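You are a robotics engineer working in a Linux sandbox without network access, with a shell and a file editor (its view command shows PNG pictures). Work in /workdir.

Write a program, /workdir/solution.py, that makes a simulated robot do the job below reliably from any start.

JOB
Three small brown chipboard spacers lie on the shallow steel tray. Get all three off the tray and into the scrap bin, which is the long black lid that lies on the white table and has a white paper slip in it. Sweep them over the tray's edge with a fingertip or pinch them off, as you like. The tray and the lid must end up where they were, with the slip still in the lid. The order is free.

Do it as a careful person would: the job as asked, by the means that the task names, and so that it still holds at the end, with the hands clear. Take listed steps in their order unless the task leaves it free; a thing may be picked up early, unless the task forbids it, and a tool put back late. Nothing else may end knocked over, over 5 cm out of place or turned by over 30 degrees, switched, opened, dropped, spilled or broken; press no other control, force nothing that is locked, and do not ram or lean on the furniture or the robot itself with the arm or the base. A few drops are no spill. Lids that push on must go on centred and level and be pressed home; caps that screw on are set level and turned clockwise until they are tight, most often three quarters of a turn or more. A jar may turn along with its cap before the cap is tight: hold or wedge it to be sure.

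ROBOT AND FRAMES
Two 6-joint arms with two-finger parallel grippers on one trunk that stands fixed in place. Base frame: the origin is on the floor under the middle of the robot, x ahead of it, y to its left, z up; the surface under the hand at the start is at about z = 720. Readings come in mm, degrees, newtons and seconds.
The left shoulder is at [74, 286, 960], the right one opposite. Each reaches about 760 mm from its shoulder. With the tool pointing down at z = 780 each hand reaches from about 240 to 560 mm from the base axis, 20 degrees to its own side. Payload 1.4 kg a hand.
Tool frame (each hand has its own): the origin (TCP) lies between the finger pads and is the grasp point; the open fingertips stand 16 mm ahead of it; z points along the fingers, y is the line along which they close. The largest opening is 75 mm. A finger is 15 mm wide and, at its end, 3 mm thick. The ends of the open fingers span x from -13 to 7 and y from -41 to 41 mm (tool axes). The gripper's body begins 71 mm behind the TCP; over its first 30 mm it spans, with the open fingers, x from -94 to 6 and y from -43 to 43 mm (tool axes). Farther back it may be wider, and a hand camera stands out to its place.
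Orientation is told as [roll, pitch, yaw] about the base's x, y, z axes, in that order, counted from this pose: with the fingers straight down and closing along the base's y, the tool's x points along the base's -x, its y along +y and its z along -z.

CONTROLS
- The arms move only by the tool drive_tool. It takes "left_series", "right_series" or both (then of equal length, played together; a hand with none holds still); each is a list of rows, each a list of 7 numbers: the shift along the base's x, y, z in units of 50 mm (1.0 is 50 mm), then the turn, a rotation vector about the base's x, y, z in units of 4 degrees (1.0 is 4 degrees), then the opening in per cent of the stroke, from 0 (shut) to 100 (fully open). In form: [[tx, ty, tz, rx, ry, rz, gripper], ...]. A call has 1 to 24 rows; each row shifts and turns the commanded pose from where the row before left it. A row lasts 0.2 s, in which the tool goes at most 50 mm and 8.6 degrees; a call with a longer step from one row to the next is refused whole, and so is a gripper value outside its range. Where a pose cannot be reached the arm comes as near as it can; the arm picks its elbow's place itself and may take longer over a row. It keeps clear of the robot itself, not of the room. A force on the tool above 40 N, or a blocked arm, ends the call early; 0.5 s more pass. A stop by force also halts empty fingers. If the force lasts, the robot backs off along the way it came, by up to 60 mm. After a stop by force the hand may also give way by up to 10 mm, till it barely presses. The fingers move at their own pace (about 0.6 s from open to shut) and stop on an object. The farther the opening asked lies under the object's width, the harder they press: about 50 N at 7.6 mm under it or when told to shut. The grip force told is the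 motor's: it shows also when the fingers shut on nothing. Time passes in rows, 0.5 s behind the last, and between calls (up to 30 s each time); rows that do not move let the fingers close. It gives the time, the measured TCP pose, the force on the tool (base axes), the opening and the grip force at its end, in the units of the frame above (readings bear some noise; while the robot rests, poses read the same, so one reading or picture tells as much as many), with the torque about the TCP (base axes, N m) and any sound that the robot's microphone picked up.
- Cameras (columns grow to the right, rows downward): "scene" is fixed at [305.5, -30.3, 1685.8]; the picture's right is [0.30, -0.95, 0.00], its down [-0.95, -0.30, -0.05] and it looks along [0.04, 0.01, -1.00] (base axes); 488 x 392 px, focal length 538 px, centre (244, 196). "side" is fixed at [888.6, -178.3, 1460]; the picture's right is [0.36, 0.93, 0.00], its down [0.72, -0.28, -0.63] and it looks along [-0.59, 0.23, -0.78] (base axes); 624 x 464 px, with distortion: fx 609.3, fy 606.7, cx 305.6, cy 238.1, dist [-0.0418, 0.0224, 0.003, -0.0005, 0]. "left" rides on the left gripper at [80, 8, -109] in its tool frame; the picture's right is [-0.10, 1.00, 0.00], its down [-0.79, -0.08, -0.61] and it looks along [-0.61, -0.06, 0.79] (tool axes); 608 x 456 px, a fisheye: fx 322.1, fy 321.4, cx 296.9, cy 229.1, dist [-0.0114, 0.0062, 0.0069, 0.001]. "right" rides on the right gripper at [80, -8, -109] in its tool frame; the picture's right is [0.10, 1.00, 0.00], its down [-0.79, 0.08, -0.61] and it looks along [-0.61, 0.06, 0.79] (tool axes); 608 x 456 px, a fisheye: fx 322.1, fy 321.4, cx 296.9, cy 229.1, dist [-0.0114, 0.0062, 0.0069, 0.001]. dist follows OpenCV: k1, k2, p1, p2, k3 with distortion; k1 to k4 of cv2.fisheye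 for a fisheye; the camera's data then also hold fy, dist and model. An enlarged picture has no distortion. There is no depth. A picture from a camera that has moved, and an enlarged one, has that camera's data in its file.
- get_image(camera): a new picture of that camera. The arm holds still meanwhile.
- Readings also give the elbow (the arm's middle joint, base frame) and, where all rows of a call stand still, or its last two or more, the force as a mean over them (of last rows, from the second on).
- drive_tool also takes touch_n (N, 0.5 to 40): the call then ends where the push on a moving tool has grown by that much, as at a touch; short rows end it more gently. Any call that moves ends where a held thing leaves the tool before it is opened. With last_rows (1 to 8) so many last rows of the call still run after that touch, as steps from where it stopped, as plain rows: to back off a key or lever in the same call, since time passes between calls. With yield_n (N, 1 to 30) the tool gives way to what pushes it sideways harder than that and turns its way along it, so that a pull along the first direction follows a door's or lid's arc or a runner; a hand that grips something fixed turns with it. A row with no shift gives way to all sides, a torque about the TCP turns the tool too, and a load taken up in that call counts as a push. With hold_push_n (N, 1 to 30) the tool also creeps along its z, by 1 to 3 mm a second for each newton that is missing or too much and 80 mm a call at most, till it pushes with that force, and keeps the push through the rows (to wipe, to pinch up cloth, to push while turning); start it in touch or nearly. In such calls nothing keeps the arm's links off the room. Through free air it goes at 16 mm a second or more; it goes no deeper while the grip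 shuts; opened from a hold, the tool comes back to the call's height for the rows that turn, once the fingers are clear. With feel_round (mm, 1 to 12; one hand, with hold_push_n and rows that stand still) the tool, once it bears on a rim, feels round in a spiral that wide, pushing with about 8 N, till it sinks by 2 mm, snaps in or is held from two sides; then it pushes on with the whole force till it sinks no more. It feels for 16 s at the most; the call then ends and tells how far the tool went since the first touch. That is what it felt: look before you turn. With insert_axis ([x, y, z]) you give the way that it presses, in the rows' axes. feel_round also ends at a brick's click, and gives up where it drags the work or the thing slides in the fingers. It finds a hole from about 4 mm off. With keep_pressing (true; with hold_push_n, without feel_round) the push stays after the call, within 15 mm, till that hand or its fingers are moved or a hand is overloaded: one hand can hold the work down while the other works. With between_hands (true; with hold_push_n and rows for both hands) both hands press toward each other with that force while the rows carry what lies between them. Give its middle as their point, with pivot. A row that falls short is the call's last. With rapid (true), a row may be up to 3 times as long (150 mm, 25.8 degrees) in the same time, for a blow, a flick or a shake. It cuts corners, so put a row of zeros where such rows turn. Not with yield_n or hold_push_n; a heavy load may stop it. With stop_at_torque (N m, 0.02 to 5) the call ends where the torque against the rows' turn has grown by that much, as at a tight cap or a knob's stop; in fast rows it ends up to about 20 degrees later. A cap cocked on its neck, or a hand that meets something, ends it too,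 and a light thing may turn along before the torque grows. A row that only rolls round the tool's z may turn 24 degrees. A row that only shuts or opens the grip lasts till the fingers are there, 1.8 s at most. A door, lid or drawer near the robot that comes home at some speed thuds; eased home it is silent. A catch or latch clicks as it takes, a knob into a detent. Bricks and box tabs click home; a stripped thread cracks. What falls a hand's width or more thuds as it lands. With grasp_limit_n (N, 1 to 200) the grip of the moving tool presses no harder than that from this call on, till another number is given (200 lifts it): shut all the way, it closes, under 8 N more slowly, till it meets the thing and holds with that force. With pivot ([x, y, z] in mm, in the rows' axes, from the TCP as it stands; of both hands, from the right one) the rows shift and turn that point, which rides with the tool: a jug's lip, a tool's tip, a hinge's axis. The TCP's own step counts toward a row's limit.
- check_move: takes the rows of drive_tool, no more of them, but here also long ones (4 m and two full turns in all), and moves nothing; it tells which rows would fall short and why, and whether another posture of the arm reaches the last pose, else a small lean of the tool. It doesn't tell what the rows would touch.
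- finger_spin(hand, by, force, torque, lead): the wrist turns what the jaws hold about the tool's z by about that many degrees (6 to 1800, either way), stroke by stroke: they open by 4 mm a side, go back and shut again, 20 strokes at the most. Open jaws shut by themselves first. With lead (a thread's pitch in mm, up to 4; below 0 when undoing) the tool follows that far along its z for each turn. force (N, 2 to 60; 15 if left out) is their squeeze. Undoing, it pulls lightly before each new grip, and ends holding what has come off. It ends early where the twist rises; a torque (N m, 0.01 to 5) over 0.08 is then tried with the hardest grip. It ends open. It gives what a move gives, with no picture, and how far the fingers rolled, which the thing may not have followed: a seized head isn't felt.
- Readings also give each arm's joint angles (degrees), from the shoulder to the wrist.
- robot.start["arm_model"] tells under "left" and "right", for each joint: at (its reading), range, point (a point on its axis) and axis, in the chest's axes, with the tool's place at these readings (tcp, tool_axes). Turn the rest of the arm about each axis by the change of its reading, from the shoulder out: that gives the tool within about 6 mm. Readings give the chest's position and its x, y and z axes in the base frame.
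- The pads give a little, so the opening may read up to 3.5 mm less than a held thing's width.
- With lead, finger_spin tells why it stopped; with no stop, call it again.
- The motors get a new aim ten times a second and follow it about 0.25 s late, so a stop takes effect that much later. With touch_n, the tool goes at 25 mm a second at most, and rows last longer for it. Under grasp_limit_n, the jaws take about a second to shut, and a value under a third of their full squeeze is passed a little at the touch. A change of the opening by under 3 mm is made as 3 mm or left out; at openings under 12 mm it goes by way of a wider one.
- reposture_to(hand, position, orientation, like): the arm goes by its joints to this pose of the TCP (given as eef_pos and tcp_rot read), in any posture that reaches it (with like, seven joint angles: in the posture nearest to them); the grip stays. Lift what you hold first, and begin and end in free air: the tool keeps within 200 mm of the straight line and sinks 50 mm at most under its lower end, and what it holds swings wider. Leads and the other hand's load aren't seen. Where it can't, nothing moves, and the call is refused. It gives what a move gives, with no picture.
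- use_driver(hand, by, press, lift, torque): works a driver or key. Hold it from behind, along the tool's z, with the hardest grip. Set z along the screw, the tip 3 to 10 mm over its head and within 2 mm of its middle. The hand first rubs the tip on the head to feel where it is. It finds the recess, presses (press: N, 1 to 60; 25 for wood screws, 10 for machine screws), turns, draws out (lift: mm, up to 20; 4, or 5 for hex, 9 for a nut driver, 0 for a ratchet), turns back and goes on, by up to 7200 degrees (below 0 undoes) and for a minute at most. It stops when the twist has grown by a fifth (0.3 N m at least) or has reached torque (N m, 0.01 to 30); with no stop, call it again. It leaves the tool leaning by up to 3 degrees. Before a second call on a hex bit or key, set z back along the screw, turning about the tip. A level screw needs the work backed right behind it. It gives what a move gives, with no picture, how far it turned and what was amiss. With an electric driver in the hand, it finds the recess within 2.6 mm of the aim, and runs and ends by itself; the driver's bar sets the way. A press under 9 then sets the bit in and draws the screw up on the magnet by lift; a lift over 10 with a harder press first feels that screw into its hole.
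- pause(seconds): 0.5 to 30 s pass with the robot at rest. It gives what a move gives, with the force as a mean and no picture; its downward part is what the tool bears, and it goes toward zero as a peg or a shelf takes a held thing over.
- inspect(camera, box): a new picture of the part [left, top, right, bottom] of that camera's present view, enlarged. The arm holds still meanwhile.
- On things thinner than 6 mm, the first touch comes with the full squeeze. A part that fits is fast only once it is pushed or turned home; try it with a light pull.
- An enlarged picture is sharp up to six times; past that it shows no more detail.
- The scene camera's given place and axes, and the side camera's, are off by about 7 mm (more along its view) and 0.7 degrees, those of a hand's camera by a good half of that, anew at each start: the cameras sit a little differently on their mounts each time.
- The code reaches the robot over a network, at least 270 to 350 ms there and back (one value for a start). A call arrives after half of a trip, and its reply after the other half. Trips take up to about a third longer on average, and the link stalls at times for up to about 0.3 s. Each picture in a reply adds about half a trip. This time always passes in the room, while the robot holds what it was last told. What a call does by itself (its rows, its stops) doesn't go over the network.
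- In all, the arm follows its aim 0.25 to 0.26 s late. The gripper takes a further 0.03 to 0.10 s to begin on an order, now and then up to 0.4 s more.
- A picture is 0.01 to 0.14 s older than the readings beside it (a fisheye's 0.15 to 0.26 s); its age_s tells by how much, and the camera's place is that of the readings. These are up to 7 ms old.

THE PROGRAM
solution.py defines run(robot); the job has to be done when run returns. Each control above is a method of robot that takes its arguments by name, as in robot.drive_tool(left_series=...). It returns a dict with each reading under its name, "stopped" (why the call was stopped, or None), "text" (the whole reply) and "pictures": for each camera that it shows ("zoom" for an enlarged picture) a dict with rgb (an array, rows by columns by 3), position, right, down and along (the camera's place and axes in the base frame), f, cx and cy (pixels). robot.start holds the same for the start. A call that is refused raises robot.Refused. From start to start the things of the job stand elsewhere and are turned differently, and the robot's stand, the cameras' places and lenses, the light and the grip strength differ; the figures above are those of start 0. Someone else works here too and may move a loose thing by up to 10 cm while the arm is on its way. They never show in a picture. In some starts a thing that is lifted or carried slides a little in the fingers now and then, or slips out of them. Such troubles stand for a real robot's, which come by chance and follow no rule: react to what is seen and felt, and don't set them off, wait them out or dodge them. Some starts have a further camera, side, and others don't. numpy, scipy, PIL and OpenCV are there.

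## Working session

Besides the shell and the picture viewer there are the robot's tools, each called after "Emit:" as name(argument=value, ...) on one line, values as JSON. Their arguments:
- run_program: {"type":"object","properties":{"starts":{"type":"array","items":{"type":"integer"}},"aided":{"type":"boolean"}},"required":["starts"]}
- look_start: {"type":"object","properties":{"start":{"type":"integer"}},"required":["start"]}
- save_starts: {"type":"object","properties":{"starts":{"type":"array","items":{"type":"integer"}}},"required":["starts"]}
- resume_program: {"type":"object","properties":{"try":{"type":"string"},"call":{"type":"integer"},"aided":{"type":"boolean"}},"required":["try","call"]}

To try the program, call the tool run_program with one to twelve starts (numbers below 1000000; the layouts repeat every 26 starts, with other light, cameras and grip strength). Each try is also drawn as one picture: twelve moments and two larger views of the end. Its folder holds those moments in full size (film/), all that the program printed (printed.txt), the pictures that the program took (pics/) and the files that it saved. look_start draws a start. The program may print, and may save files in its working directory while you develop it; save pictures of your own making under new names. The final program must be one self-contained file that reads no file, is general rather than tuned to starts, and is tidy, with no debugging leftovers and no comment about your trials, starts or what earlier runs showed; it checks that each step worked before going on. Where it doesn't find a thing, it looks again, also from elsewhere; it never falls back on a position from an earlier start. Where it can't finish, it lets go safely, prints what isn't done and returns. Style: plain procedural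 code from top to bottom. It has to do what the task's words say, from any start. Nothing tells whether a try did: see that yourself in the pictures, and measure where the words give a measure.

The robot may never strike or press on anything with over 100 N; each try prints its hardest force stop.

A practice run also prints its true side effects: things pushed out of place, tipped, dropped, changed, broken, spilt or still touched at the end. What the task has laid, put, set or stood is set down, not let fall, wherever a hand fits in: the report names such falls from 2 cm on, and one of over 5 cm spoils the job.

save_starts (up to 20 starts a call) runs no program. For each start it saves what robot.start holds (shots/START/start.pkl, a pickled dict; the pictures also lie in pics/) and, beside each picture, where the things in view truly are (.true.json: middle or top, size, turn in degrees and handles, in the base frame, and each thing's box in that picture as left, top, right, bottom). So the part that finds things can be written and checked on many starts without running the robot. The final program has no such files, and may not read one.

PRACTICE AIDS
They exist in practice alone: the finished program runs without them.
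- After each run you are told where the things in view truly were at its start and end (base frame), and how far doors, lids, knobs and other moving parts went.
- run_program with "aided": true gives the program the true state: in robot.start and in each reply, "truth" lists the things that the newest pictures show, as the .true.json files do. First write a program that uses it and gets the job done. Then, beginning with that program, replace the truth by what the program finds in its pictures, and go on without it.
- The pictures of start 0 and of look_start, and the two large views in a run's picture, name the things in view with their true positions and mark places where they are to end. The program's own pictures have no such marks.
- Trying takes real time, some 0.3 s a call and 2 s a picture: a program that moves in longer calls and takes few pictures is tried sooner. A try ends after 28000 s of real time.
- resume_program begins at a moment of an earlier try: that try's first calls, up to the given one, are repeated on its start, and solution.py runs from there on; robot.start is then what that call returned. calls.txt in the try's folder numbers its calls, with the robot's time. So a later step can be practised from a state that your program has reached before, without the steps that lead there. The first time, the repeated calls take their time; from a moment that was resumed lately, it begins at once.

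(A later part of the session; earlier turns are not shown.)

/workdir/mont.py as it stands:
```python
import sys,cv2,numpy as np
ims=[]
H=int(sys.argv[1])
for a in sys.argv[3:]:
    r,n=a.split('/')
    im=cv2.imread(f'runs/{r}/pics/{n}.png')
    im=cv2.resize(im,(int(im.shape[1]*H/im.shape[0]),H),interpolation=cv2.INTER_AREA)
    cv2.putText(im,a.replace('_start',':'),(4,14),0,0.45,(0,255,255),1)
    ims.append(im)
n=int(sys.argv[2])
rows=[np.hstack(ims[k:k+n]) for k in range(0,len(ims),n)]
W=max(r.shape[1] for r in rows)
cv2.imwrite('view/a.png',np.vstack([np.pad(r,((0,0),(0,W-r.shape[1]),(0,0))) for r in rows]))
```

Emit:
run_program(starts=[500001,500002,500003,500004,500005,500006,500007,500008,500009,500010,500011,500012], aided=false)

```text
start 500001: the program ran to its end; ended at 162 s after 96 calls; force stops 0; side effects: none; picture: runs/029_start500001/film.png
truly, at the start (base frame, mm): chipboard offcut middle [267.0, 136.0, 782.0], turned 21.0 degrees; long black lid middle [386.0, -5.0, 748.0], turned 21.0 degrees; chipboard offcut middle [323.0, 158.0, 782.0], turned 21.0 degrees; chipboard offcut middle [378.0, 180.0, 782.0], turned 21.0 degrees; steel glue dish middle [323.0, 158.0, 783.0], turned -69.0 degrees; white paper slip middle [456.0, -45.0, 725.0], its own corners [[449.0, -96.0, 724.0], [496.0, -78.0, 724.0], [463.0, 6.0, 724.0], [416.0, -12.0, 724.0]], 100% lying open; empty tape core middle [312.0, -320.0, 729.0], turned 90.0 degrees
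truly, at the end (base frame, mm): chipboard offcut middle [380.0, -19.0, 726.0], turned 21.0 degrees; long black lid middle [386.0, -5.0, 748.0], turned 21.0 degrees; chipboard offcut middle [349.0, 63.0, 726.0], turned 22.0 degrees; chipboard offcut middle [401.0, -97.0, 726.0], turned 21.0 degrees; empty tape core middle [312.0, -320.0, 729.0], turned 90.0 degrees; steel glue dish middle [323.0, 159.0, 783.0], turned -69.0 degrees
All spacers are in the lid.

start 500002: the program ran to its end; ended at 165 s after 97 calls; force stops 0; side effects: none; picture: runs/029_start500002/film.png
truly, at the start (base frame, mm): chipboard offcut middle [273.0, 91.0, 782.0], turned 69.0 degrees; long black lid middle [458.0, 84.0, 748.0], turned 69.0 degrees; chipboard offcut middle [295.0, 147.0, 782.0], turned 69.0 degrees; chipboard offcut middle [316.0, 203.0, 782.0], turned 69.0 degrees; steel glue dish middle [295.0, 147.0, 783.0], turned -21.0 degrees; empty tape core middle [353.0, -270.0, 729.0], turned 90.0 degrees; white paper slip middle [535.0, 109.0, 725.0], its own corners [[568.0, 70.0, 724.0], [585.0, 116.0, 724.0], [501.0, 149.0, 724.0], [484.0, 102.0, 724.0]], 100% lying open
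truly, at the end (base frame, mm): chipboard offcut middle [394.0, 131.0, 726.0], turned 69.0 degrees; long black lid middle [458.0, 84.0, 748.0], turned 69.0 degrees; chipboard offcut middle [384.0, 100.0, 726.0], turned 68.0 degrees; chipboard offcut middle [471.0, 62.0, 726.0], turned 69.0 degrees; empty tape core middle [353.0, -270.0, 729.0], turned 90.0 degrees; steel glue dish middle [292.0, 147.0, 783.0], turned -20.0 degrees
All spacers are in the lid.

start 500003: the program ran to its end; ended at 158 s after 89 calls; force stops 0; side effects: none; picture: runs/029_start500003/film.png
truly, at the start (base frame, mm): chipboard offcut middle [280.0, -52.0, 782.0], turned 102.0 degrees; long black lid middle [439.0, 43.0, 748.0], turned 102.0 degrees; chipboard offcut middle [268.0, 7.0, 782.0], turned 102.0 degrees; chipboard offcut middle [256.0, 66.0, 782.0], turned 102.0 degrees; steel glue dish middle [268.0, 7.0, 783.0], turned 12.0 degrees; white paper slip middle [490.0, 105.0, 725.0], its own corners [[539.0, 90.0, 724.0], [529.0, 139.0, 724.0], [441.0, 121.0, 724.0], [451.0, 72.0, 724.0]], 100% lying open; empty tape core middle [450.0, -215.0, 729.0], turned 90.0 degrees
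truly, at the end (base frame, mm): chipboard offcut middle [521.0, 38.0, 726.0], turned 102.0 degrees; long black lid middle [439.0, 43.0, 748.0], turned 102.0 degrees; chipboard offcut middle [358.0, 15.0, 726.0], turned 102.0 degrees; chipboard offcut middle [440.0, 33.0, 726.0], turned 101.0 degrees
All spacers are in the lid.

start 500004: the program ran to its end; ended at 157 s after 94 calls; force stops 0; side effects: none; picture: runs/029_start500004/film.png
truly, at the start (base frame, mm): chipboard offcut middle [265.0, 155.0, 782.0], turned 90.0 degrees; long black lid middle [440.0, 213.0, 748.0], turned 90.0 degrees; chipboard offcut middle [265.0, 215.0, 782.0], turned 90.0 degrees; chipboard offcut middle [266.0, 275.0, 782.0], turned 90.0 degrees; steel glue dish middle [265.0, 215.0, 783.0], turned 0.0 degrees; empty tape core middle [335.0, -220.0, 729.0], turned 90.0 degrees; white paper slip middle [503.0, 263.0, 725.0], its own corners [[548.0, 238.0, 724.0], [548.0, 288.0, 724.0], [458.0, 289.0, 724.0], [458.0, 239.0, 724.0]], 100% lying open
truly, at the end (base frame, mm): chipboard offcut middle [532.0, 187.0, 726.0], turned 90.0 degrees; long black lid middle [440.0, 213.0, 748.0], turned 90.0 degrees; chipboard offcut middle [360.0, 202.0, 726.0], turned 90.0 degrees; chipboard offcut middle [450.0, 199.0, 726.0], turned 91.0 degrees; steel glue dish middle [263.0, 215.0, 783.0], turned 0.0 degrees; empty tape core middle [335.0, -220.0, 729.0], turned 90.0 degrees
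All spacers are in the lid.

start 500005: the program ran to its end; ended at 200 s after 111 calls; force stops 0; side effects: none; picture: runs/029_start500005/film.png
truly, at the start (base frame, mm): chipboard offcut middle [304.0, 70.0, 782.0], turned 26.0 degrees; long black lid middle [435.0, -60.0, 748.0], turned 26.0 degrees; chipboard offcut middle [358.0, 97.0, 782.0], turned 26.0 degrees; chipboard offcut middle [412.0, 123.0, 782.0], turned 26.0 degrees; steel glue dish middle [358.0, 97.0, 783.0], turned -64.0 degrees; white paper slip middle [508.0, -94.0, 725.0], its own corners [[506.0, -145.0, 724.0], [550.0, -123.0, 724.0], [511.0, -42.0, 724.0], [466.0, -64.0, 724.0]], 100% lying open
truly, at the end (base frame, mm): chipboard offcut middle [426.0, -82.0, 726.0], turned 26.0 degrees; long black lid middle [435.0, -60.0, 748.0], turned 26.0 degrees; chipboard offcut middle [413.0, 10.0, 726.0], turned 27.0 degrees; chipboard offcut middle [463.0, -144.0, 726.0], turned 28.0 degrees; empty tape core middle [450.0, -414.0, 729.0], turned 90.0 degrees
A spacer has slipped out of the fingers.
That move didn't work: looking again.
All spacers are in the lid.

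start 500006: the program ran to its end; ended at 165 s after 97 calls; force stops 0; side effects: none; picture: runs/029_start500006/film.png
truly, at the start (base frame, mm): chipboard offcut middle [545.0, -140.0, 782.0], turned -176.0 degrees; long black lid middle [473.0, 30.0, 748.0], turned -176.0 degrees; chipboard offcut middle [485.0, -144.0, 782.0], turned -176.0 degrees; chipboard offcut middle [426.0, -149.0, 782.0], turned -176.0 degrees; white paper slip middle [418.0, 89.0, 725.0], its own corners [[440.0, 135.0, 724.0], [390.0, 132.0, 724.0], [396.0, 42.0, 724.0], [446.0, 46.0, 724.0]], 100% lying open; steel glue dish middle [485.0, -144.0, 783.0], turned 94.0 degrees; empty tape core middle [450.0, -438.0, 729.0], turned 90.0 degrees
truly, at the end (base frame, mm): chipboard offcut middle [475.0, 41.0, 726.0], turned -175.0 degrees; long black lid middle [473.0, 30.0, 748.0], turned -176.0 degrees; chipboard offcut middle [447.0, -51.0, 726.0], turned -175.0 degrees; chipboard offcut middle [497.0, -44.0, 726.0], turned -175.0 degrees; empty tape core middle [450.0, -438.0, 729.0], turned 90.0 degrees
All spacers are in the lid.

start 500007: the program ran to its end; ended at 170 s after 97 calls; force stops 0; side effects: none; picture: runs/029_start500007/film.png
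truly, at the start (base frame, mm): chipboard offcut middle [356.0, 263.0, 782.0], turned 3.0 degrees; long black lid middle [425.0, 92.0, 748.0], turned 3.0 degrees; chipboard offcut middle [416.0, 266.0, 782.0], turned 3.0 degrees; chipboard offcut middle [475.0, 270.0, 782.0], turned 3.0 degrees; steel glue dish middle [416.0, 267.0, 783.0], turned -87.0 degrees; white paper slip middle [479.0, 32.0, 725.0], its own corners [[457.0, -14.0, 724.0], [506.0, -11.0, 724.0], [502.0, 79.0, 724.0], [452.0, 76.0, 724.0]], 100% lying open; empty tape core middle [355.0, -320.0, 729.0], turned 90.0 degrees
truly, at the end (base frame, mm): chipboard offcut middle [424.0, 2.0, 726.0], turned 3.0 degrees; long black lid middle [425.0, 92.0, 748.0], turned 3.0 degrees; chipboard offcut middle [430.0, 170.0, 726.0], turned 3.0 degrees; chipboard offcut middle [416.0, 88.0, 726.0], turned 4.0 degrees; empty tape core middle [355.0, -320.0, 729.0], turned 90.0 degrees; steel glue dish middle [415.0, 267.0, 783.0], turned -87.0 degrees
All spacers are in the lid.

start 500008: the program ran to its end; ended at 177 s after 96 calls; force stops 0; side effects: none; picture: runs/029_start500008/film.png
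truly, at the start (base frame, mm): chipboard offcut middle [563.0, -202.0, 782.0], turned -158.0 degrees; long black lid middle [441.0, -63.0, 748.0], turned -158.0 degrees; chipboard offcut middle [507.0, -225.0, 782.0], turned -158.0 degrees; chipboard offcut middle [452.0, -247.0, 782.0], turned -158.0 degrees; white paper slip middle [370.0, -24.0, 725.0], its own corners [[376.0, 27.0, 724.0], [330.0, 8.0, 724.0], [364.0, -75.0, 724.0], [410.0, -57.0, 724.0]], 100% lying open; steel glue dish middle [507.0, -225.0, 783.0], turned 112.0 degrees; empty tape core middle [500.0, -385.0, 729.0], turned 90.0 degrees
truly, at the end (base frame, mm): chipboard offcut middle [445.0, -46.0, 726.0], turned -157.0 degrees; long black lid middle [441.0, -63.0, 748.0], turned -158.0 degrees; chipboard offcut middle [452.0, -134.0, 726.0], turned -158.0 degrees; chipboard offcut middle [416.0, 24.0, 726.0], turned -157.0 degrees; empty tape core middle [500.0, -385.0, 729.0], turned 90.0 degrees
All spacers are in the lid.

start 500009: the program ran to its end; ended at 163 s after 97 calls; force stops 0; side effects: none; picture: runs/029_start500009/film.png
truly, at the start (base frame, mm): chipboard offcut middle [318.0, 31.0, 782.0], turned 88.0 degrees; long black lid middle [494.0, 86.0, 748.0], turned 89.0 degrees; chipboard offcut middle [319.0, 91.0, 782.0], turned 88.0 degrees; chipboard offcut middle [321.0, 151.0, 782.0], turned 88.0 degrees; steel glue dish middle [319.0, 91.0, 783.0], turned -1.0 degrees; white paper slip middle [558.0, 135.0, 725.0], its own corners [[602.0, 109.0, 724.0], [603.0, 159.0, 724.0], [514.0, 161.0, 724.0], [512.0, 111.0, 724.0]], 100% lying open
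truly, at the end (base frame, mm): chipboard offcut middle [501.0, 80.0, 726.0], turned 88.0 degrees; long black lid middle [494.0, 86.0, 748.0], turned 89.0 degrees; chipboard offcut middle [422.0, 74.0, 726.0], turned 89.0 degrees; chipboard offcut middle [419.0, 115.0, 726.0], turned 88.0 degrees; empty tape core middle [450.0, -366.0, 729.0], turned 90.0 degrees
All spacers are in the lid.

start 500010: the program ran to its end; ended at 167 s after 93 calls; force stops 0; side effects: none; picture: runs/029_start500010/film.png
truly, at the start (base frame, mm): chipboard offcut middle [407.0, 59.0, 782.0], turned -20.0 degrees; long black lid middle [403.0, -126.0, 748.0], turned -20.0 degrees; chipboard offcut middle [463.0, 38.0, 782.0], turned -20.0 degrees; chipboard offcut middle [520.0, 18.0, 782.0], turned -20.0 degrees; white paper slip middle [429.0, -202.0, 725.0], its own corners [[390.0, -236.0, 724.0], [437.0, -253.0, 724.0], [468.0, -168.0, 724.0], [421.0, -151.0, 724.0]], 100% lying open; steel glue dish middle [463.0, 38.0, 783.0], turned -110.0 degrees; empty tape core middle [450.0, -413.0, 729.0], turned 90.0 degrees
truly, at the end (base frame, mm): chipboard offcut middle [377.0, -122.0, 726.0], turned -40.0 degrees; long black lid middle [403.0, -126.0, 748.0], turned -20.0 degrees; chipboard offcut middle [407.0, -45.0, 726.0], turned -20.0 degrees; chipboard offcut middle [444.0, -67.0, 726.0], turned -20.0 degrees; empty tape core middle [450.0, -413.0, 729.0], turned 90.0 degrees; white paper slip middle [429.0, -202.0, 725.0], its own corners [[390.0, -236.0, 724.0], [437.0, -253.0, 724.0], [468.0, -169.0, 724.0], [421.0, -151.0, 724.0]], 100% lying open
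All spacers are in the lid.

start 500011: the program ran to its end; ended at 170 s after 96 calls; force stops 0; side effects: none; picture: runs/029_start500011/film.png
truly, at the start (base frame, mm): chipboard offcut middle [363.0, 112.0, 782.0], turned -1.0 degrees; long black lid middle [419.0, -64.0, 748.0], turned -1.0 degrees; chipboard offcut middle [423.0, 111.0, 782.0], turned -1.0 degrees; chipboard offcut middle [483.0, 110.0, 782.0], turned -1.0 degrees; steel glue dish middle [423.0, 111.0, 783.0], turned -91.0 degrees; white paper slip middle [468.0, -127.0, 725.0], its own corners [[443.0, -172.0, 724.0], [493.0, -173.0, 724.0], [494.0, -83.0, 724.0], [444.0, -82.0, 724.0]], 100% lying open; empty tape core middle [450.0, -380.0, 729.0], turned 90.0 degrees
truly, at the end (base frame, mm): chipboard offcut middle [448.0, 4.0, 726.0], turned -2.0 degrees; long black lid middle [419.0, -64.0, 748.0], turned -1.0 degrees; chipboard offcut middle [407.0, 9.0, 726.0], turned -2.0 degrees; chipboard offcut middle [399.0, -75.0, 726.0], turned -1.0 degrees; empty tape core middle [450.0, -380.0, 729.0], turned 90.0 degrees
All spacers are in the lid.

start 500012: the program ran to its end; ended at 163 s after 91 calls; force stops 0; side effects: none; picture: runs/029_start500012/film.png
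truly, at the start (base frame, mm): chipboard offcut middle [471.0, 250.0, 782.0], turned -26.0 degrees; long black lid middle [449.0, 67.0, 748.0], turned -26.0 degrees; chipboard offcut middle [525.0, 224.0, 782.0], turned -26.0 degrees; chipboard offcut middle [579.0, 198.0, 782.0], turned -26.0 degrees; steel glue dish middle [525.0, 224.0, 783.0], turned -116.0 degrees; white paper slip middle [467.0, -11.0, 725.0], its own corners [[425.0, -41.0, 724.0], [470.0, -63.0, 724.0], [510.0, 18.0, 724.0], [465.0, 40.0, 724.0]], 100% lying open; empty tape core middle [450.0, -214.0, 729.0], turned 90.0 degrees
truly, at the end (base frame, mm): chipboard offcut middle [428.0, 60.0, 726.0], turned -26.0 degrees; long black lid middle [449.0, 67.0, 748.0], turned -26.0 degrees; chipboard offcut middle [464.0, 135.0, 726.0], turned -25.0 degrees; chipboard offcut middle [393.0, -15.0, 726.0], turned -26.0 degrees; empty tape core middle [450.0, -214.0, 729.0], turned 90.0 degrees
All spacers are in the lid.
```

Emit:
run_program(starts=[500013,500014,500015,500016,500017,500018,500019,500020,500021,500022,500023,500024], aided=false)

```text
start 500013: the program ran to its end; ended at 172 s after 94 calls; force stops 0; side effects: none; picture: runs/030_start500013/film.png
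truly, at the start (base frame, mm): chipboard offcut middle [398.0, -57.0, 782.0], turned 168.0 degrees; long black lid middle [377.0, 127.0, 748.0], turned 168.0 degrees; chipboard offcut middle [340.0, -44.0, 782.0], turned 168.0 degrees; chipboard offcut middle [281.0, -31.0, 782.0], turned 168.0 degrees; steel glue dish middle [340.0, -44.0, 783.0], turned 78.0 degrees; white paper slip middle [341.0, 199.0, 725.0], its own corners [[375.0, 238.0, 724.0], [326.0, 248.0, 724.0], [307.0, 160.0, 724.0], [356.0, 150.0, 724.0]], 100% lying open; empty tape core middle [501.0, -220.0, 729.0], turned 90.0 degrees
truly, at the end (base frame, mm): chipboard offcut middle [410.0, 231.0, 726.0], turned 168.0 degrees; long black lid middle [377.0, 127.0, 748.0], turned 168.0 degrees; chipboard offcut middle [348.0, 50.0, 726.0], turned 168.0 degrees; chipboard offcut middle [392.0, 148.0, 726.0], turned 168.0 degrees; white paper slip middle [341.0, 199.0, 725.0], its own corners [[375.0, 238.0, 724.0], [326.0, 248.0, 724.0], [307.0, 160.0, 724.0], [356.0, 150.0, 724.0]], 100% lying open
All spacers are in the lid.

start 500014: the program ran to its end; ended at 163 s after 95 calls; force stops 0; side effects: none; picture: runs/030_start500014/film.png
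truly, at the start (base frame, mm): chipboard offcut middle [328.0, 311.0, 782.0], turned 8.0 degrees; long black lid middle [412.0, 147.0, 748.0], turned 8.0 degrees; chipboard offcut middle [387.0, 320.0, 782.0], turned 8.0 degrees; chipboard offcut middle [446.0, 329.0, 782.0], turned 8.0 degrees; steel glue dish middle [387.0, 320.0, 783.0], turned -82.0 degrees; white paper slip middle [471.0, 92.0, 725.0], its own corners [[453.0, 44.0, 724.0], [502.0, 51.0, 724.0], [489.0, 140.0, 724.0], [440.0, 133.0, 724.0]], 100% lying open; empty tape core middle [450.0, -169.0, 729.0], turned 90.0 degrees
truly, at the end (base frame, mm): chipboard offcut middle [396.0, 133.0, 726.0], turned 8.0 degrees; long black lid middle [412.0, 147.0, 748.0], turned 8.0 degrees; chipboard offcut middle [406.0, 222.0, 726.0], turned 9.0 degrees; chipboard offcut middle [414.0, 53.0, 726.0], turned 9.0 degrees; steel glue dish middle [388.0, 321.0, 783.0], turned -82.0 degrees
All spacers are in the lid.

start 500015: the program ran to its end; ended at 259 s after 133 calls; force stops 0; side effects: none; picture: runs/030_start500015/film.png
truly, at the start (base frame, mm): chipboard offcut middle [339.0, -95.0, 782.0], turned 116.0 degrees; long black lid middle [470.0, 36.0, 748.0], turned 116.0 degrees; chipboard offcut middle [313.0, -41.0, 782.0], turned 116.0 degrees; chipboard offcut middle [287.0, 13.0, 782.0], turned 116.0 degrees; steel glue dish middle [313.0, -41.0, 783.0], turned 26.0 degrees; white paper slip middle [504.0, 109.0, 725.0], its own corners [[555.0, 106.0, 724.0], [533.0, 151.0, 724.0], [453.0, 112.0, 724.0], [474.0, 67.0, 724.0]], 100% lying open; empty tape core middle [450.0, -338.0, 729.0], turned 90.0 degrees
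truly, at the end (base frame, mm): chipboard offcut middle [378.0, 20.0, 726.0], turned 115.0 degrees; long black lid middle [470.0, 36.0, 748.0], turned 116.0 degrees; chipboard offcut middle [407.0, -17.0, 726.0], turned 115.0 degrees; chipboard offcut middle [485.0, 26.0, 726.0], turned 116.0 degrees; empty tape core middle [450.0, -338.0, 729.0], turned 90.0 degrees
That move didn't work: looking again.
That move didn't work: looking again.
A spacer has slipped out of the fingers.
That move didn't work: looking again.
All spacers are in the lid.

start 500016: the program ran to its end; ended at 164 s after 92 calls; force stops 0; side effects: none; picture: runs/030_start500016/film.png
truly, at the start (base frame, mm): chipboard offcut middle [493.0, -87.0, 782.0], turned -176.0 degrees; long black lid middle [419.0, 83.0, 748.0], turned -175.0 degrees; chipboard offcut middle [433.0, -91.0, 782.0], turned -176.0 degrees; chipboard offcut middle [373.0, -96.0, 782.0], turned -176.0 degrees; steel glue dish middle [433.0, -91.0, 783.0], turned 95.0 degrees; empty tape core middle [349.0, -220.0, 729.0], turned 90.0 degrees; white paper slip middle [364.0, 141.0, 725.0], its own corners [[385.0, 188.0, 724.0], [335.0, 184.0, 724.0], [342.0, 95.0, 724.0], [392.0, 98.0, 724.0]], 100% lying open
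truly, at the end (base frame, mm): chipboard offcut middle [448.0, 16.0, 726.0], turned -175.0 degrees; long black lid middle [419.0, 83.0, 748.0], turned -175.0 degrees; chipboard offcut middle [406.0, 12.0, 726.0], turned -175.0 degrees; chipboard offcut middle [426.0, 98.0, 726.0], turned -176.0 degrees; empty tape core middle [349.0, -220.0, 729.0], turned 90.0 degrees
All spacers are in the lid.

start 500017: the program ran to its end; ended at 145 s after 76 calls; force stops 0; side effects: none; picture: runs/030_start500017/film.png
truly, at the start (base frame, mm): chipboard offcut middle [429.0, -87.0, 782.0], turned 107.0 degrees; long black lid middle [578.0, 22.0, 748.0], turned 107.0 degrees; chipboard offcut middle [411.0, -29.0, 782.0], turned 107.0 degrees; chipboard offcut middle [393.0, 28.0, 782.0], turned 107.0 degrees; steel glue dish middle [411.0, -29.0, 783.0], turned 17.0 degrees; empty tape core middle [450.0, -277.0, 729.0], turned 90.0 degrees; white paper slip middle [623.0, 89.0, 725.0], its own corners [[673.0, 78.0, 724.0], [659.0, 126.0, 724.0], [573.0, 100.0, 724.0], [587.0, 52.0, 724.0]], 100% lying open
truly, at the end (base frame, mm): chipboard offcut middle [485.0, -63.0, 756.0], turned 107.0 degrees; long black lid middle [578.0, 22.0, 748.0], turned 107.0 degrees; chipboard offcut middle [496.0, 19.0, 726.0], turned 106.0 degrees; chipboard offcut middle [497.0, -26.0, 726.0], turned 107.0 degrees; empty tape core middle [450.0, -277.0, 729.0], turned 90.0 degrees
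A spacer has slipped out of the fingers.
That move didn't work: looking again.
All spacers are in the lid.

start 500018: the program ran to its end; ended at 163 s after 88 calls; force stops 0; side effects: none; picture: runs/030_start500018/film.png
truly, at the start (base frame, mm): chipboard offcut middle [320.0, -101.0, 782.0], turned 115.0 degrees; long black lid middle [452.0, 28.0, 748.0], turned 115.0 degrees; chipboard offcut middle [294.0, -47.0, 782.0], turned 115.0 degrees; chipboard offcut middle [269.0, 7.0, 782.0], turned 115.0 degrees; steel glue dish middle [294.0, -47.0, 783.0], turned 25.0 degrees; empty tape core middle [322.0, -270.0, 729.0], turned 90.0 degrees; white paper slip middle [487.0, 101.0, 725.0], its own corners [[538.0, 98.0, 724.0], [516.0, 143.0, 724.0], [435.0, 104.0, 724.0], [457.0, 59.0, 724.0]], 100% lying open
truly, at the end (base frame, mm): chipboard offcut middle [391.0, -21.0, 726.0], turned 116.0 degrees; long black lid middle [452.0, 28.0, 748.0], turned 116.0 degrees; chipboard offcut middle [371.0, 17.0, 726.0], turned 115.0 degrees; chipboard offcut middle [462.0, 19.0, 726.0], turned 116.0 degrees; empty tape core middle [322.0, -270.0, 729.0], turned 90.0 degrees
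All spacers are in the lid.

start 500019: the program ran to its end; ended at 161 s after 92 calls; force stops 0; side effects: none; picture: runs/030_start500019/film.png
truly, at the start (base frame, mm): chipboard offcut middle [505.0, 383.0, 782.0], turned -46.0 degrees; long black lid middle [422.0, 218.0, 748.0], turned -46.0 degrees; chipboard offcut middle [547.0, 340.0, 782.0], turned -46.0 degrees; chipboard offcut middle [589.0, 297.0, 782.0], turned -46.0 degrees; white paper slip middle [413.0, 138.0, 725.0], its own corners [[363.0, 124.0, 724.0], [398.0, 89.0, 724.0], [462.0, 152.0, 724.0], [428.0, 187.0, 724.0]], 100% lying open; empty tape core middle [450.0, -167.0, 729.0], turned 90.0 degrees
truly, at the end (base frame, mm): chipboard offcut middle [372.0, 184.0, 726.0], turned -46.0 degrees; long black lid middle [422.0, 218.0, 748.0], turned -46.0 degrees; chipboard offcut middle [435.0, 250.0, 726.0], turned -46.0 degrees; chipboard offcut middle [312.0, 130.0, 726.0], turned -46.0 degrees; steel glue dish middle [548.0, 340.0, 783.0], turned -136.0 degrees
All spacers are in the lid.

start 500020: the program ran to its end; ended at 158 s after 88 calls; force stops 0; side effects: none; picture: runs/030_start500020/film.png
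truly, at the start (base frame, mm): chipboard offcut middle [323.0, 84.0, 782.0], turned 78.0 degrees; long black lid middle [507.0, 105.0, 748.0], turned 78.0 degrees; chipboard offcut middle [336.0, 143.0, 782.0], turned 78.0 degrees; chipboard offcut middle [349.0, 202.0, 782.0], turned 78.0 degrees; steel glue dish middle [336.0, 143.0, 783.0], turned -12.0 degrees; empty tape core middle [487.0, -220.0, 729.0], turned 90.0 degrees; white paper slip middle [579.0, 141.0, 725.0], its own corners [[618.0, 107.0, 724.0], [628.0, 156.0, 724.0], [540.0, 175.0, 724.0], [530.0, 127.0, 724.0]], 100% lying open
truly, at the end (base frame, mm): chipboard offcut middle [541.0, 74.0, 726.0], turned 77.0 degrees; long black lid middle [507.0, 105.0, 748.0], turned 78.0 degrees; chipboard offcut middle [429.0, 136.0, 726.0], turned 77.0 degrees; chipboard offcut middle [473.0, 113.0, 729.0], turned 77.0 degrees; steel glue dish middle [334.0, 143.0, 783.0], turned -13.0 degrees
A spacer has slipped out of the fingers.
That move didn't work: looking again.
All spacers are in the lid.

start 500021: the program ran to its end; ended at 165 s after 94 calls; force stops 0; side effects: none; picture: runs/030_start500021/film.png
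truly, at the start (base frame, mm): chipboard offcut middle [265.0, 60.0, 782.0], turned 86.0 degrees; long black lid middle [443.0, 109.0, 748.0], turned 86.0 degrees; chipboard offcut middle [269.0, 120.0, 782.0], turned 86.0 degrees; chipboard offcut middle [273.0, 180.0, 782.0], turned 86.0 degrees; steel glue dish middle [269.0, 120.0, 783.0], turned -4.0 degrees; empty tape core middle [304.0, -270.0, 729.0], turned 90.0 degrees; white paper slip middle [509.0, 156.0, 725.0], its own corners [[552.0, 128.0, 724.0], [555.0, 178.0, 724.0], [465.0, 183.0, 724.0], [462.0, 134.0, 724.0]], 100% lying open
truly, at the end (base frame, mm): chipboard offcut middle [538.0, 81.0, 726.0], turned 85.0 degrees; long black lid middle [443.0, 109.0, 748.0], turned 86.0 degrees; chipboard offcut middle [371.0, 128.0, 726.0], turned 86.0 degrees; chipboard offcut middle [450.0, 98.0, 726.0], turned 85.0 degrees; empty tape core middle [304.0, -270.0, 729.0], turned 90.0 degrees; steel glue dish middle [267.0, 120.0, 783.0], turned -3.0 degrees
All spacers are in the lid.

start 500022: the program ran to its end; ended at 151 s after 84 calls; force stops 0; side effects: none; picture: runs/030_start500022/film.png
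truly, at the start (base frame, mm): chipboard offcut middle [384.0, -156.0, 782.0], turned 131.0 degrees; long black lid middle [478.0, 3.0, 748.0], turned 131.0 degrees; chipboard offcut middle [345.0, -111.0, 782.0], turned 131.0 degrees; chipboard offcut middle [306.0, -65.0, 782.0], turned 131.0 degrees; steel glue dish middle [345.0, -111.0, 783.0], turned 41.0 degrees; white paper slip middle [492.0, 82.0, 725.0], its own corners [[543.0, 93.0, 724.0], [510.0, 130.0, 724.0], [442.0, 72.0, 724.0], [475.0, 34.0, 724.0]], 100% lying open; empty tape core middle [450.0, -416.0, 729.0], turned 90.0 degrees
truly, at the end (base frame, mm): chipboard offcut middle [434.0, -71.0, 726.0], turned 131.0 degrees; long black lid middle [478.0, 3.0, 748.0], turned 131.0 degrees; chipboard offcut middle [413.0, -34.0, 726.0], turned 130.0 degrees; chipboard offcut middle [498.0, -1.0, 726.0], turned 130.0 degrees; empty tape core middle [450.0, -416.0, 729.0], turned 90.0 degrees; steel glue dish middle [345.0, -113.0, 783.0], turned 40.0 degrees
A spacer has slipped out of the fingers.
That move didn't work: looking again.
All spacers are in the lid.

start 500023: the program ran to its end; ended at 177 s after 98 calls; force stops 0; side effects: none; picture: runs/030_start500023/film.png
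truly, at the start (base frame, mm): chipboard offcut middle [460.0, -183.0, 782.0], turned -176.0 degrees; long black lid middle [387.0, -13.0, 748.0], turned -176.0 degrees; chipboard offcut middle [400.0, -187.0, 782.0], turned -176.0 degrees; chipboard offcut middle [340.0, -192.0, 782.0], turned -176.0 degrees; steel glue dish middle [400.0, -187.0, 783.0], turned 94.0 degrees; white paper slip middle [332.0, 46.0, 725.0], its own corners [[353.0, 92.0, 724.0], [303.0, 89.0, 724.0], [310.0, -1.0, 724.0], [360.0, 3.0, 724.0]], 100% lying open; empty tape core middle [500.0, -369.0, 729.0], turned 90.0 degrees
truly, at the end (base frame, mm): chipboard offcut middle [393.0, 86.0, 726.0], turned -177.0 degrees; long black lid middle [389.0, -13.0, 748.0], turned -176.0 degrees; chipboard offcut middle [379.0, -81.0, 726.0], turned -177.0 degrees; chipboard offcut middle [397.0, 4.0, 726.0], turned -176.0 degrees; steel glue dish middle [402.0, -188.0, 783.0], turned 94.0 degrees; empty tape core middle [500.0, -369.0, 729.0], turned 90.0 degrees
All spacers are in the lid.

start 500024: the program ran to its end; ended at 152 s after 89 calls; force stops 0; side effects: none; picture: runs/030_start500024/film.png
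truly, at the start (base frame, mm): chipboard offcut middle [268.0, -280.0, 782.0], turned 97.0 degrees; long black lid middle [433.0, -198.0, 748.0], turned 97.0 degrees; chipboard offcut middle [260.0, -220.0, 782.0], turned 97.0 degrees; chipboard offcut middle [252.0, -161.0, 782.0], turned 97.0 degrees; steel glue dish middle [260.0, -220.0, 783.0], turned 7.0 degrees; empty tape core middle [450.0, -453.0, 729.0], turned 90.0 degrees; white paper slip middle [489.0, -139.0, 725.0], its own corners [[536.0, -158.0, 724.0], [530.0, -109.0, 724.0], [441.0, -120.0, 724.0], [447.0, -170.0, 724.0]], 100% lying open
truly, at the end (base frame, mm): chipboard offcut middle [527.0, -212.0, 726.0], turned 97.0 degrees; long black lid middle [433.0, -198.0, 748.0], turned 97.0 degrees; chipboard offcut middle [352.0, -197.0, 726.0], turned 98.0 degrees; chipboard offcut middle [437.0, -209.0, 726.0], turned 98.0 degrees; steel glue dish middle [258.0, -220.0, 783.0], turned 8.0 degrees; empty tape core middle [450.0, -453.0, 729.0], turned 90.0 degrees
All spacers are in the lid.
```

Emit:
run_program(starts=[500025,500026], aided=false)

```text
start 500025: the program ran to its end; ended at 153 s after 85 calls; force stops 0; side effects: none; picture: runs/031_start500025/film.png
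truly, at the start (base frame, mm): chipboard offcut middle [467.0, -115.0, 782.0], turned -165.0 degrees; long black lid middle [363.0, 38.0, 748.0], turned -165.0 degrees; chipboard offcut middle [409.0, -131.0, 782.0], turned -165.0 degrees; chipboard offcut middle [351.0, -146.0, 782.0], turned -165.0 degrees; steel glue dish middle [409.0, -131.0, 783.0], turned 105.0 degrees; empty tape core middle [315.0, -270.0, 729.0], turned 90.0 degrees; white paper slip middle [298.0, 85.0, 725.0], its own corners [[310.0, 135.0, 724.0], [262.0, 122.0, 724.0], [285.0, 35.0, 724.0], [334.0, 48.0, 724.0]], 100% lying open
truly, at the end (base frame, mm): chipboard offcut middle [375.0, 43.0, 726.0], turned -165.0 degrees; long black lid middle [363.0, 38.0, 748.0], turned -165.0 degrees; chipboard offcut middle [373.0, -37.0, 726.0], turned -164.0 degrees; chipboard offcut middle [367.0, 133.0, 726.0], turned -165.0 degrees; empty tape core middle [315.0, -270.0, 729.0], turned 90.0 degrees; steel glue dish middle [411.0, -131.0, 783.0], turned 105.0 degrees
A spacer has slipped out of the fingers.
That move didn't work: looking again.
All spacers are in the lid.

start 500026: the program ran to its end; ended at 164 s after 98 calls; force stops 0; side effects: none; picture: runs/031_start500026/film.png
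truly, at the start (base frame, mm): chipboard offcut middle [439.0, 339.0, 782.0], turned 1.0 degrees; long black lid middle [503.0, 166.0, 748.0], turned 1.0 degrees; chipboard offcut middle [499.0, 341.0, 782.0], turned 1.0 degrees; chipboard offcut middle [559.0, 342.0, 782.0], turned 1.0 degrees; steel glue dish middle [499.0, 341.0, 783.0], turned -89.0 degrees; empty tape core middle [450.0, -98.0, 729.0], turned 90.0 degrees; white paper slip middle [555.0, 105.0, 725.0], its own corners [[531.0, 59.0, 724.0], [581.0, 60.0, 724.0], [579.0, 150.0, 724.0], [529.0, 149.0, 724.0]], 100% lying open
truly, at the end (base frame, mm): chipboard offcut middle [489.0, 152.0, 726.0], turned 1.0 degrees; long black lid middle [503.0, 166.0, 748.0], turned 1.0 degrees; chipboard offcut middle [511.0, 237.0, 726.0], turned 2.0 degrees; chipboard offcut middle [483.0, 65.0, 726.0], turned 2.0 degrees; steel glue dish middle [500.0, 341.0, 783.0], turned -89.0 degrees
All spacers are in the lid.
```

```bash
cd /workdir && for r in 030_start500017 030_start500015; do paste -sd' ' <(awk '{printf "%s:%s:%s\n",$1,$2,substr($4,1,3)}' runs/$r/calls.txt); ls runs/$r/pics/*.png | xargs -n1 basename | paste -sd' '; done
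```

```text
1:3.3:dri 2:5.7:dri 3:6.0:get 4:8.1:ins 5:17.7:dri 6:19.0:pau 7:20.4:pau 8:20.7:ins 9:21.3:ins 10:21.9:get 11:24.5:dri 12:25.8:pau 13:26.2:ins 14:28.4:dri 15:29.6:dri 16:30.7:dri 17:33.5:dri 18:36.5:dri 19:38.5:dri 20:40.6:dri 21:42.0:dri 22:43.6:dri 23:44.9:dri 24:45.9:dri 25:47.0:dri 26:48.0:dri 27:49.2:dri 28:51.9:dri 29:55.5:dri 30:55.8:get 31:58.1:ins 32:67.9:dri 33:69.2:pau 34:69.5:ins 35:70.1:ins 36:70.6:get 37:73.3:dri 38:74.6:pau 39:75.9:pau 40:76.3:ins 41:78.5:dri 42:79.8:dri 43:80.8:dri 44:83.2:dri 45:86.2:dri 46:88.5:dri 47:90.7:dri 48:92.2:dri 49:93.8:dri 50:95.0:dri 51:96.1:dri 52:97.1:dri 53:98.3:dri 54:101.0:dri 55:104.8:dri 56:105.2:get 57:107.3:ins 58:116.0:dri 59:117.3:pau 60:117.6:ins 61:118.2:ins 62:118.8:get 63:121.6:dri 64:122.9:pau 65:123.2:ins 66:125.2:dri 67:126.5:dri 68:127.5:dri 69:129.8:dri 70:132.8:dri 71:135.4:dri 72:136.5:dri 73:137.9:dri 74:142.0:dri 75:142.3:get 76:144.4:ins
000_left.png 000_right.png 000_scene.png 000_side.png 004_scene.png 005_zoom.png 010_zoom.png 011_zoom.png 012_left.png 016_zoom.png 038_scene.png 039_zoom.png 043_zoom.png 044_zoom.png 045_left.png 050_zoom.png 071_scene.png 072_zoom.png 076_zoom.png 077_zoom.png 078_left.png 082_zoom.png 094_scene.png 095_zoom.png
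1:3.4:dri 2:6.1:dri 3:6.5:get 4:8.8:ins 5:18.7:dri 6:20.1:pau 7:21.6:pau 8:22.0:ins 9:25.9:dri 10:26.4:get 11:28.8:ins 12:38.7:dri 13:40.2:pau 14:40.6:ins 15:41.2:ins 16:41.9:get 17:42.5:get 18:46.5:dri 19:46.9:get 20:49.4:ins 21:57.8:dri 22:59.2:pau 23:60.7:pau 24:61.0:ins 25:61.7:ins 26:62.3:get 27:64.8:dri 28:66.3:pau 29:66.7:ins 30:69.0:dri 31:70.4:dri 32:71.4:dri 33:74.2:dri 34:77.2:dri 35:79.5:dri 36:81.8:dri 37:83.5:dri 38:85.2:dri 39:86.5:dri 40:87.6:dri 41:88.8:dri 42:89.8:dri 43:91.0:dri 44:92.0:dri 45:93.2:dri 46:94.4:dri 47:97.2:dri 48:100.9:dri 49:101.3:get 50:103.5:ins 51:113.5:dri 52:114.8:pau 53:116.3:pau 54:116.7:ins 55:117.5:ins 56:118.1:get 57:120.6:dri 58:122.1:pau 59:122.5:ins 60:124.9:dri 61:126.3:dri 62:127.5:dri 63:129.8:dri 64:134.4:dri 65:135.4:dri 66:136.5:dri 67:138.0:dri 68:141.6:dri 69:142.0:get 70:144.2:ins 71:153.9:dri 72:155.4:pau 73:156.8:pau 74:157.2:ins 75:157.8:ins 76:158.4:get 77:160.9:dri 78:162.4:pau 79:162.8:ins 80:165.1:dri 81:166.4:dri 82:167.5:dri 83:170.2:dri 84:173.4:dri 85:177.0:dri 86:179.1:dri 87:181.0:dri 88:182.7:dri 89:184.1:dri 90:185.3:dri 91:186.6:dri 92:187.9:dri 93:189.1:dri 94:190.3:dri 95:191.4:dri 96:192.5:dri 97:193.5:dri 98:194.9:dri 99:196.3:dri 100:199.0:dri 101:202.9:dri 102:203.4:get 103:205.4:ins 104:213.2:dri 105:214.6:pau 106:215.9:pau 107:216.3:ins 108:217.0:ins 109:217.6:get 110:220.2:dri 111:221.5:pau 112:222.0:ins 113:224.3:dri 114:225.6:dri 115:226.7:dri 116:228.8:dri 117:232.0:dri 118:234.5:dri 119:237.0:dri 120:238.5:dri 121:240.4:dri 122:241.7:dri 123:242.8:dri 124:243.9:dri 125:245.1:dri 126:246.2:dri 127:247.3:dri 128:248.4:dri 129:249.8:dri 130:252.4:dri 131:256.2:dri 132:256.6:get 133:258.7:ins
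000_left.png 000_right.png 000_scene.png 000_side.png 004_scene.png 005_zoom.png 010_zoom.png 013_scene.png 014_zoom.png 018_zoom.png 019_zoom.png 020_left.png 021_left.png 024_scene.png 025_zoom.png 030_zoom.png 031_zoom.png 032_right.png 036_zoom.png 062_scene.png 063_zoom.png 068_zoom.png 069_zoom.png 070_right.png 074_zoom.png 087_scene.png 088_zoom.png 093_zoom.png 094_zoom.png 095_right.png 099_zoom.png 126_scene.png 127_zoom.png 132_zoom.png 133_zoom.png 134_right.png 137_zoom.png 160_scene.png 161_zoom.png
```

View /workdir/runs/030_start500017/film.png

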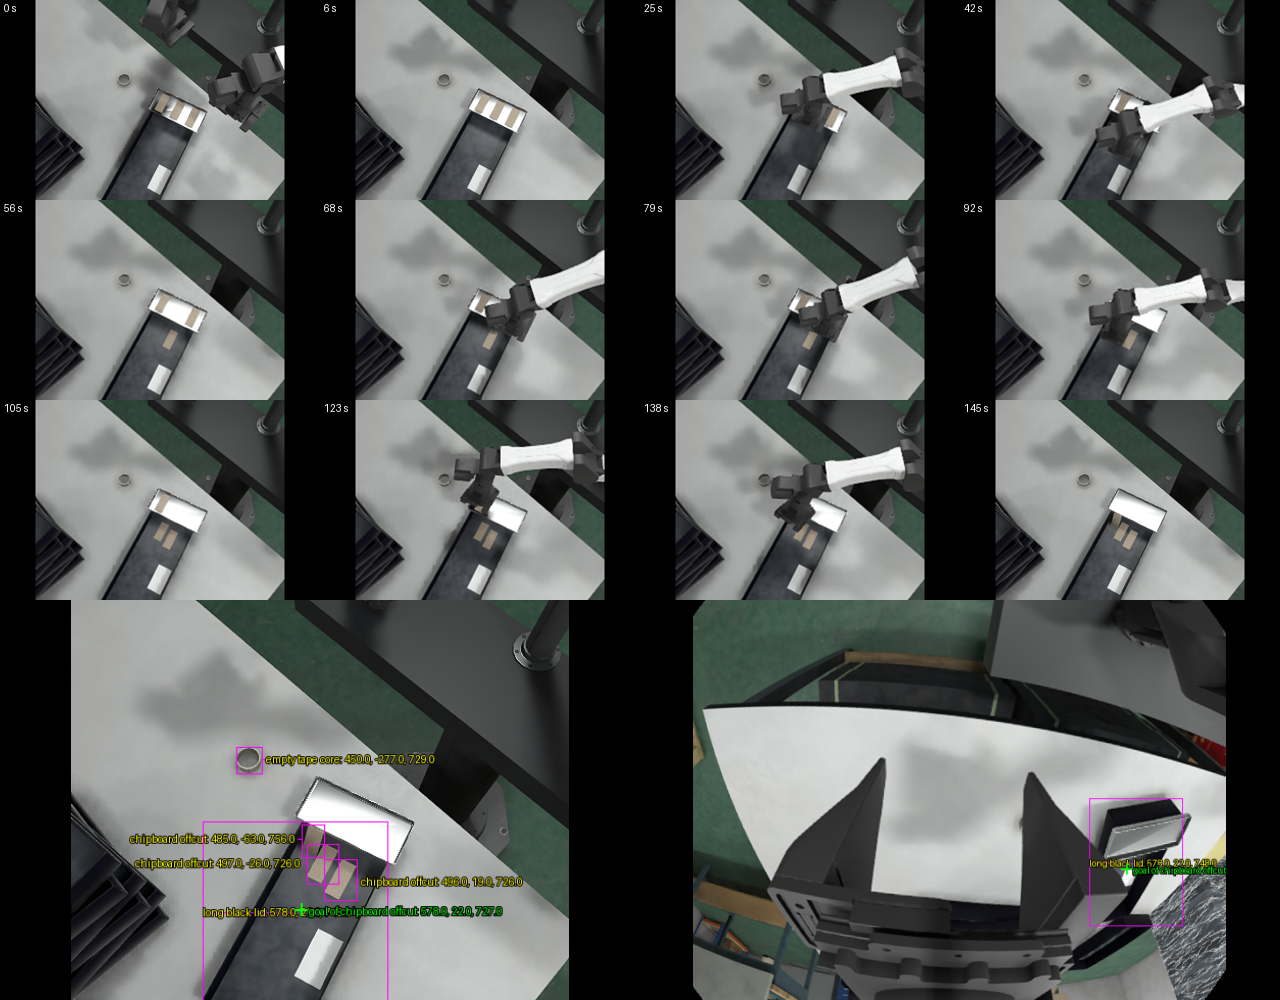

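```bash
cd /workdir && python3 mont.py 380 3 030_start500017/095_zoom 030_start500015/010_zoom 030_start500015/018_zoom 030_start500015/019_zoom 030_start500015/020_left 030_start500015/005_zoom
```

```text
(no output)
```

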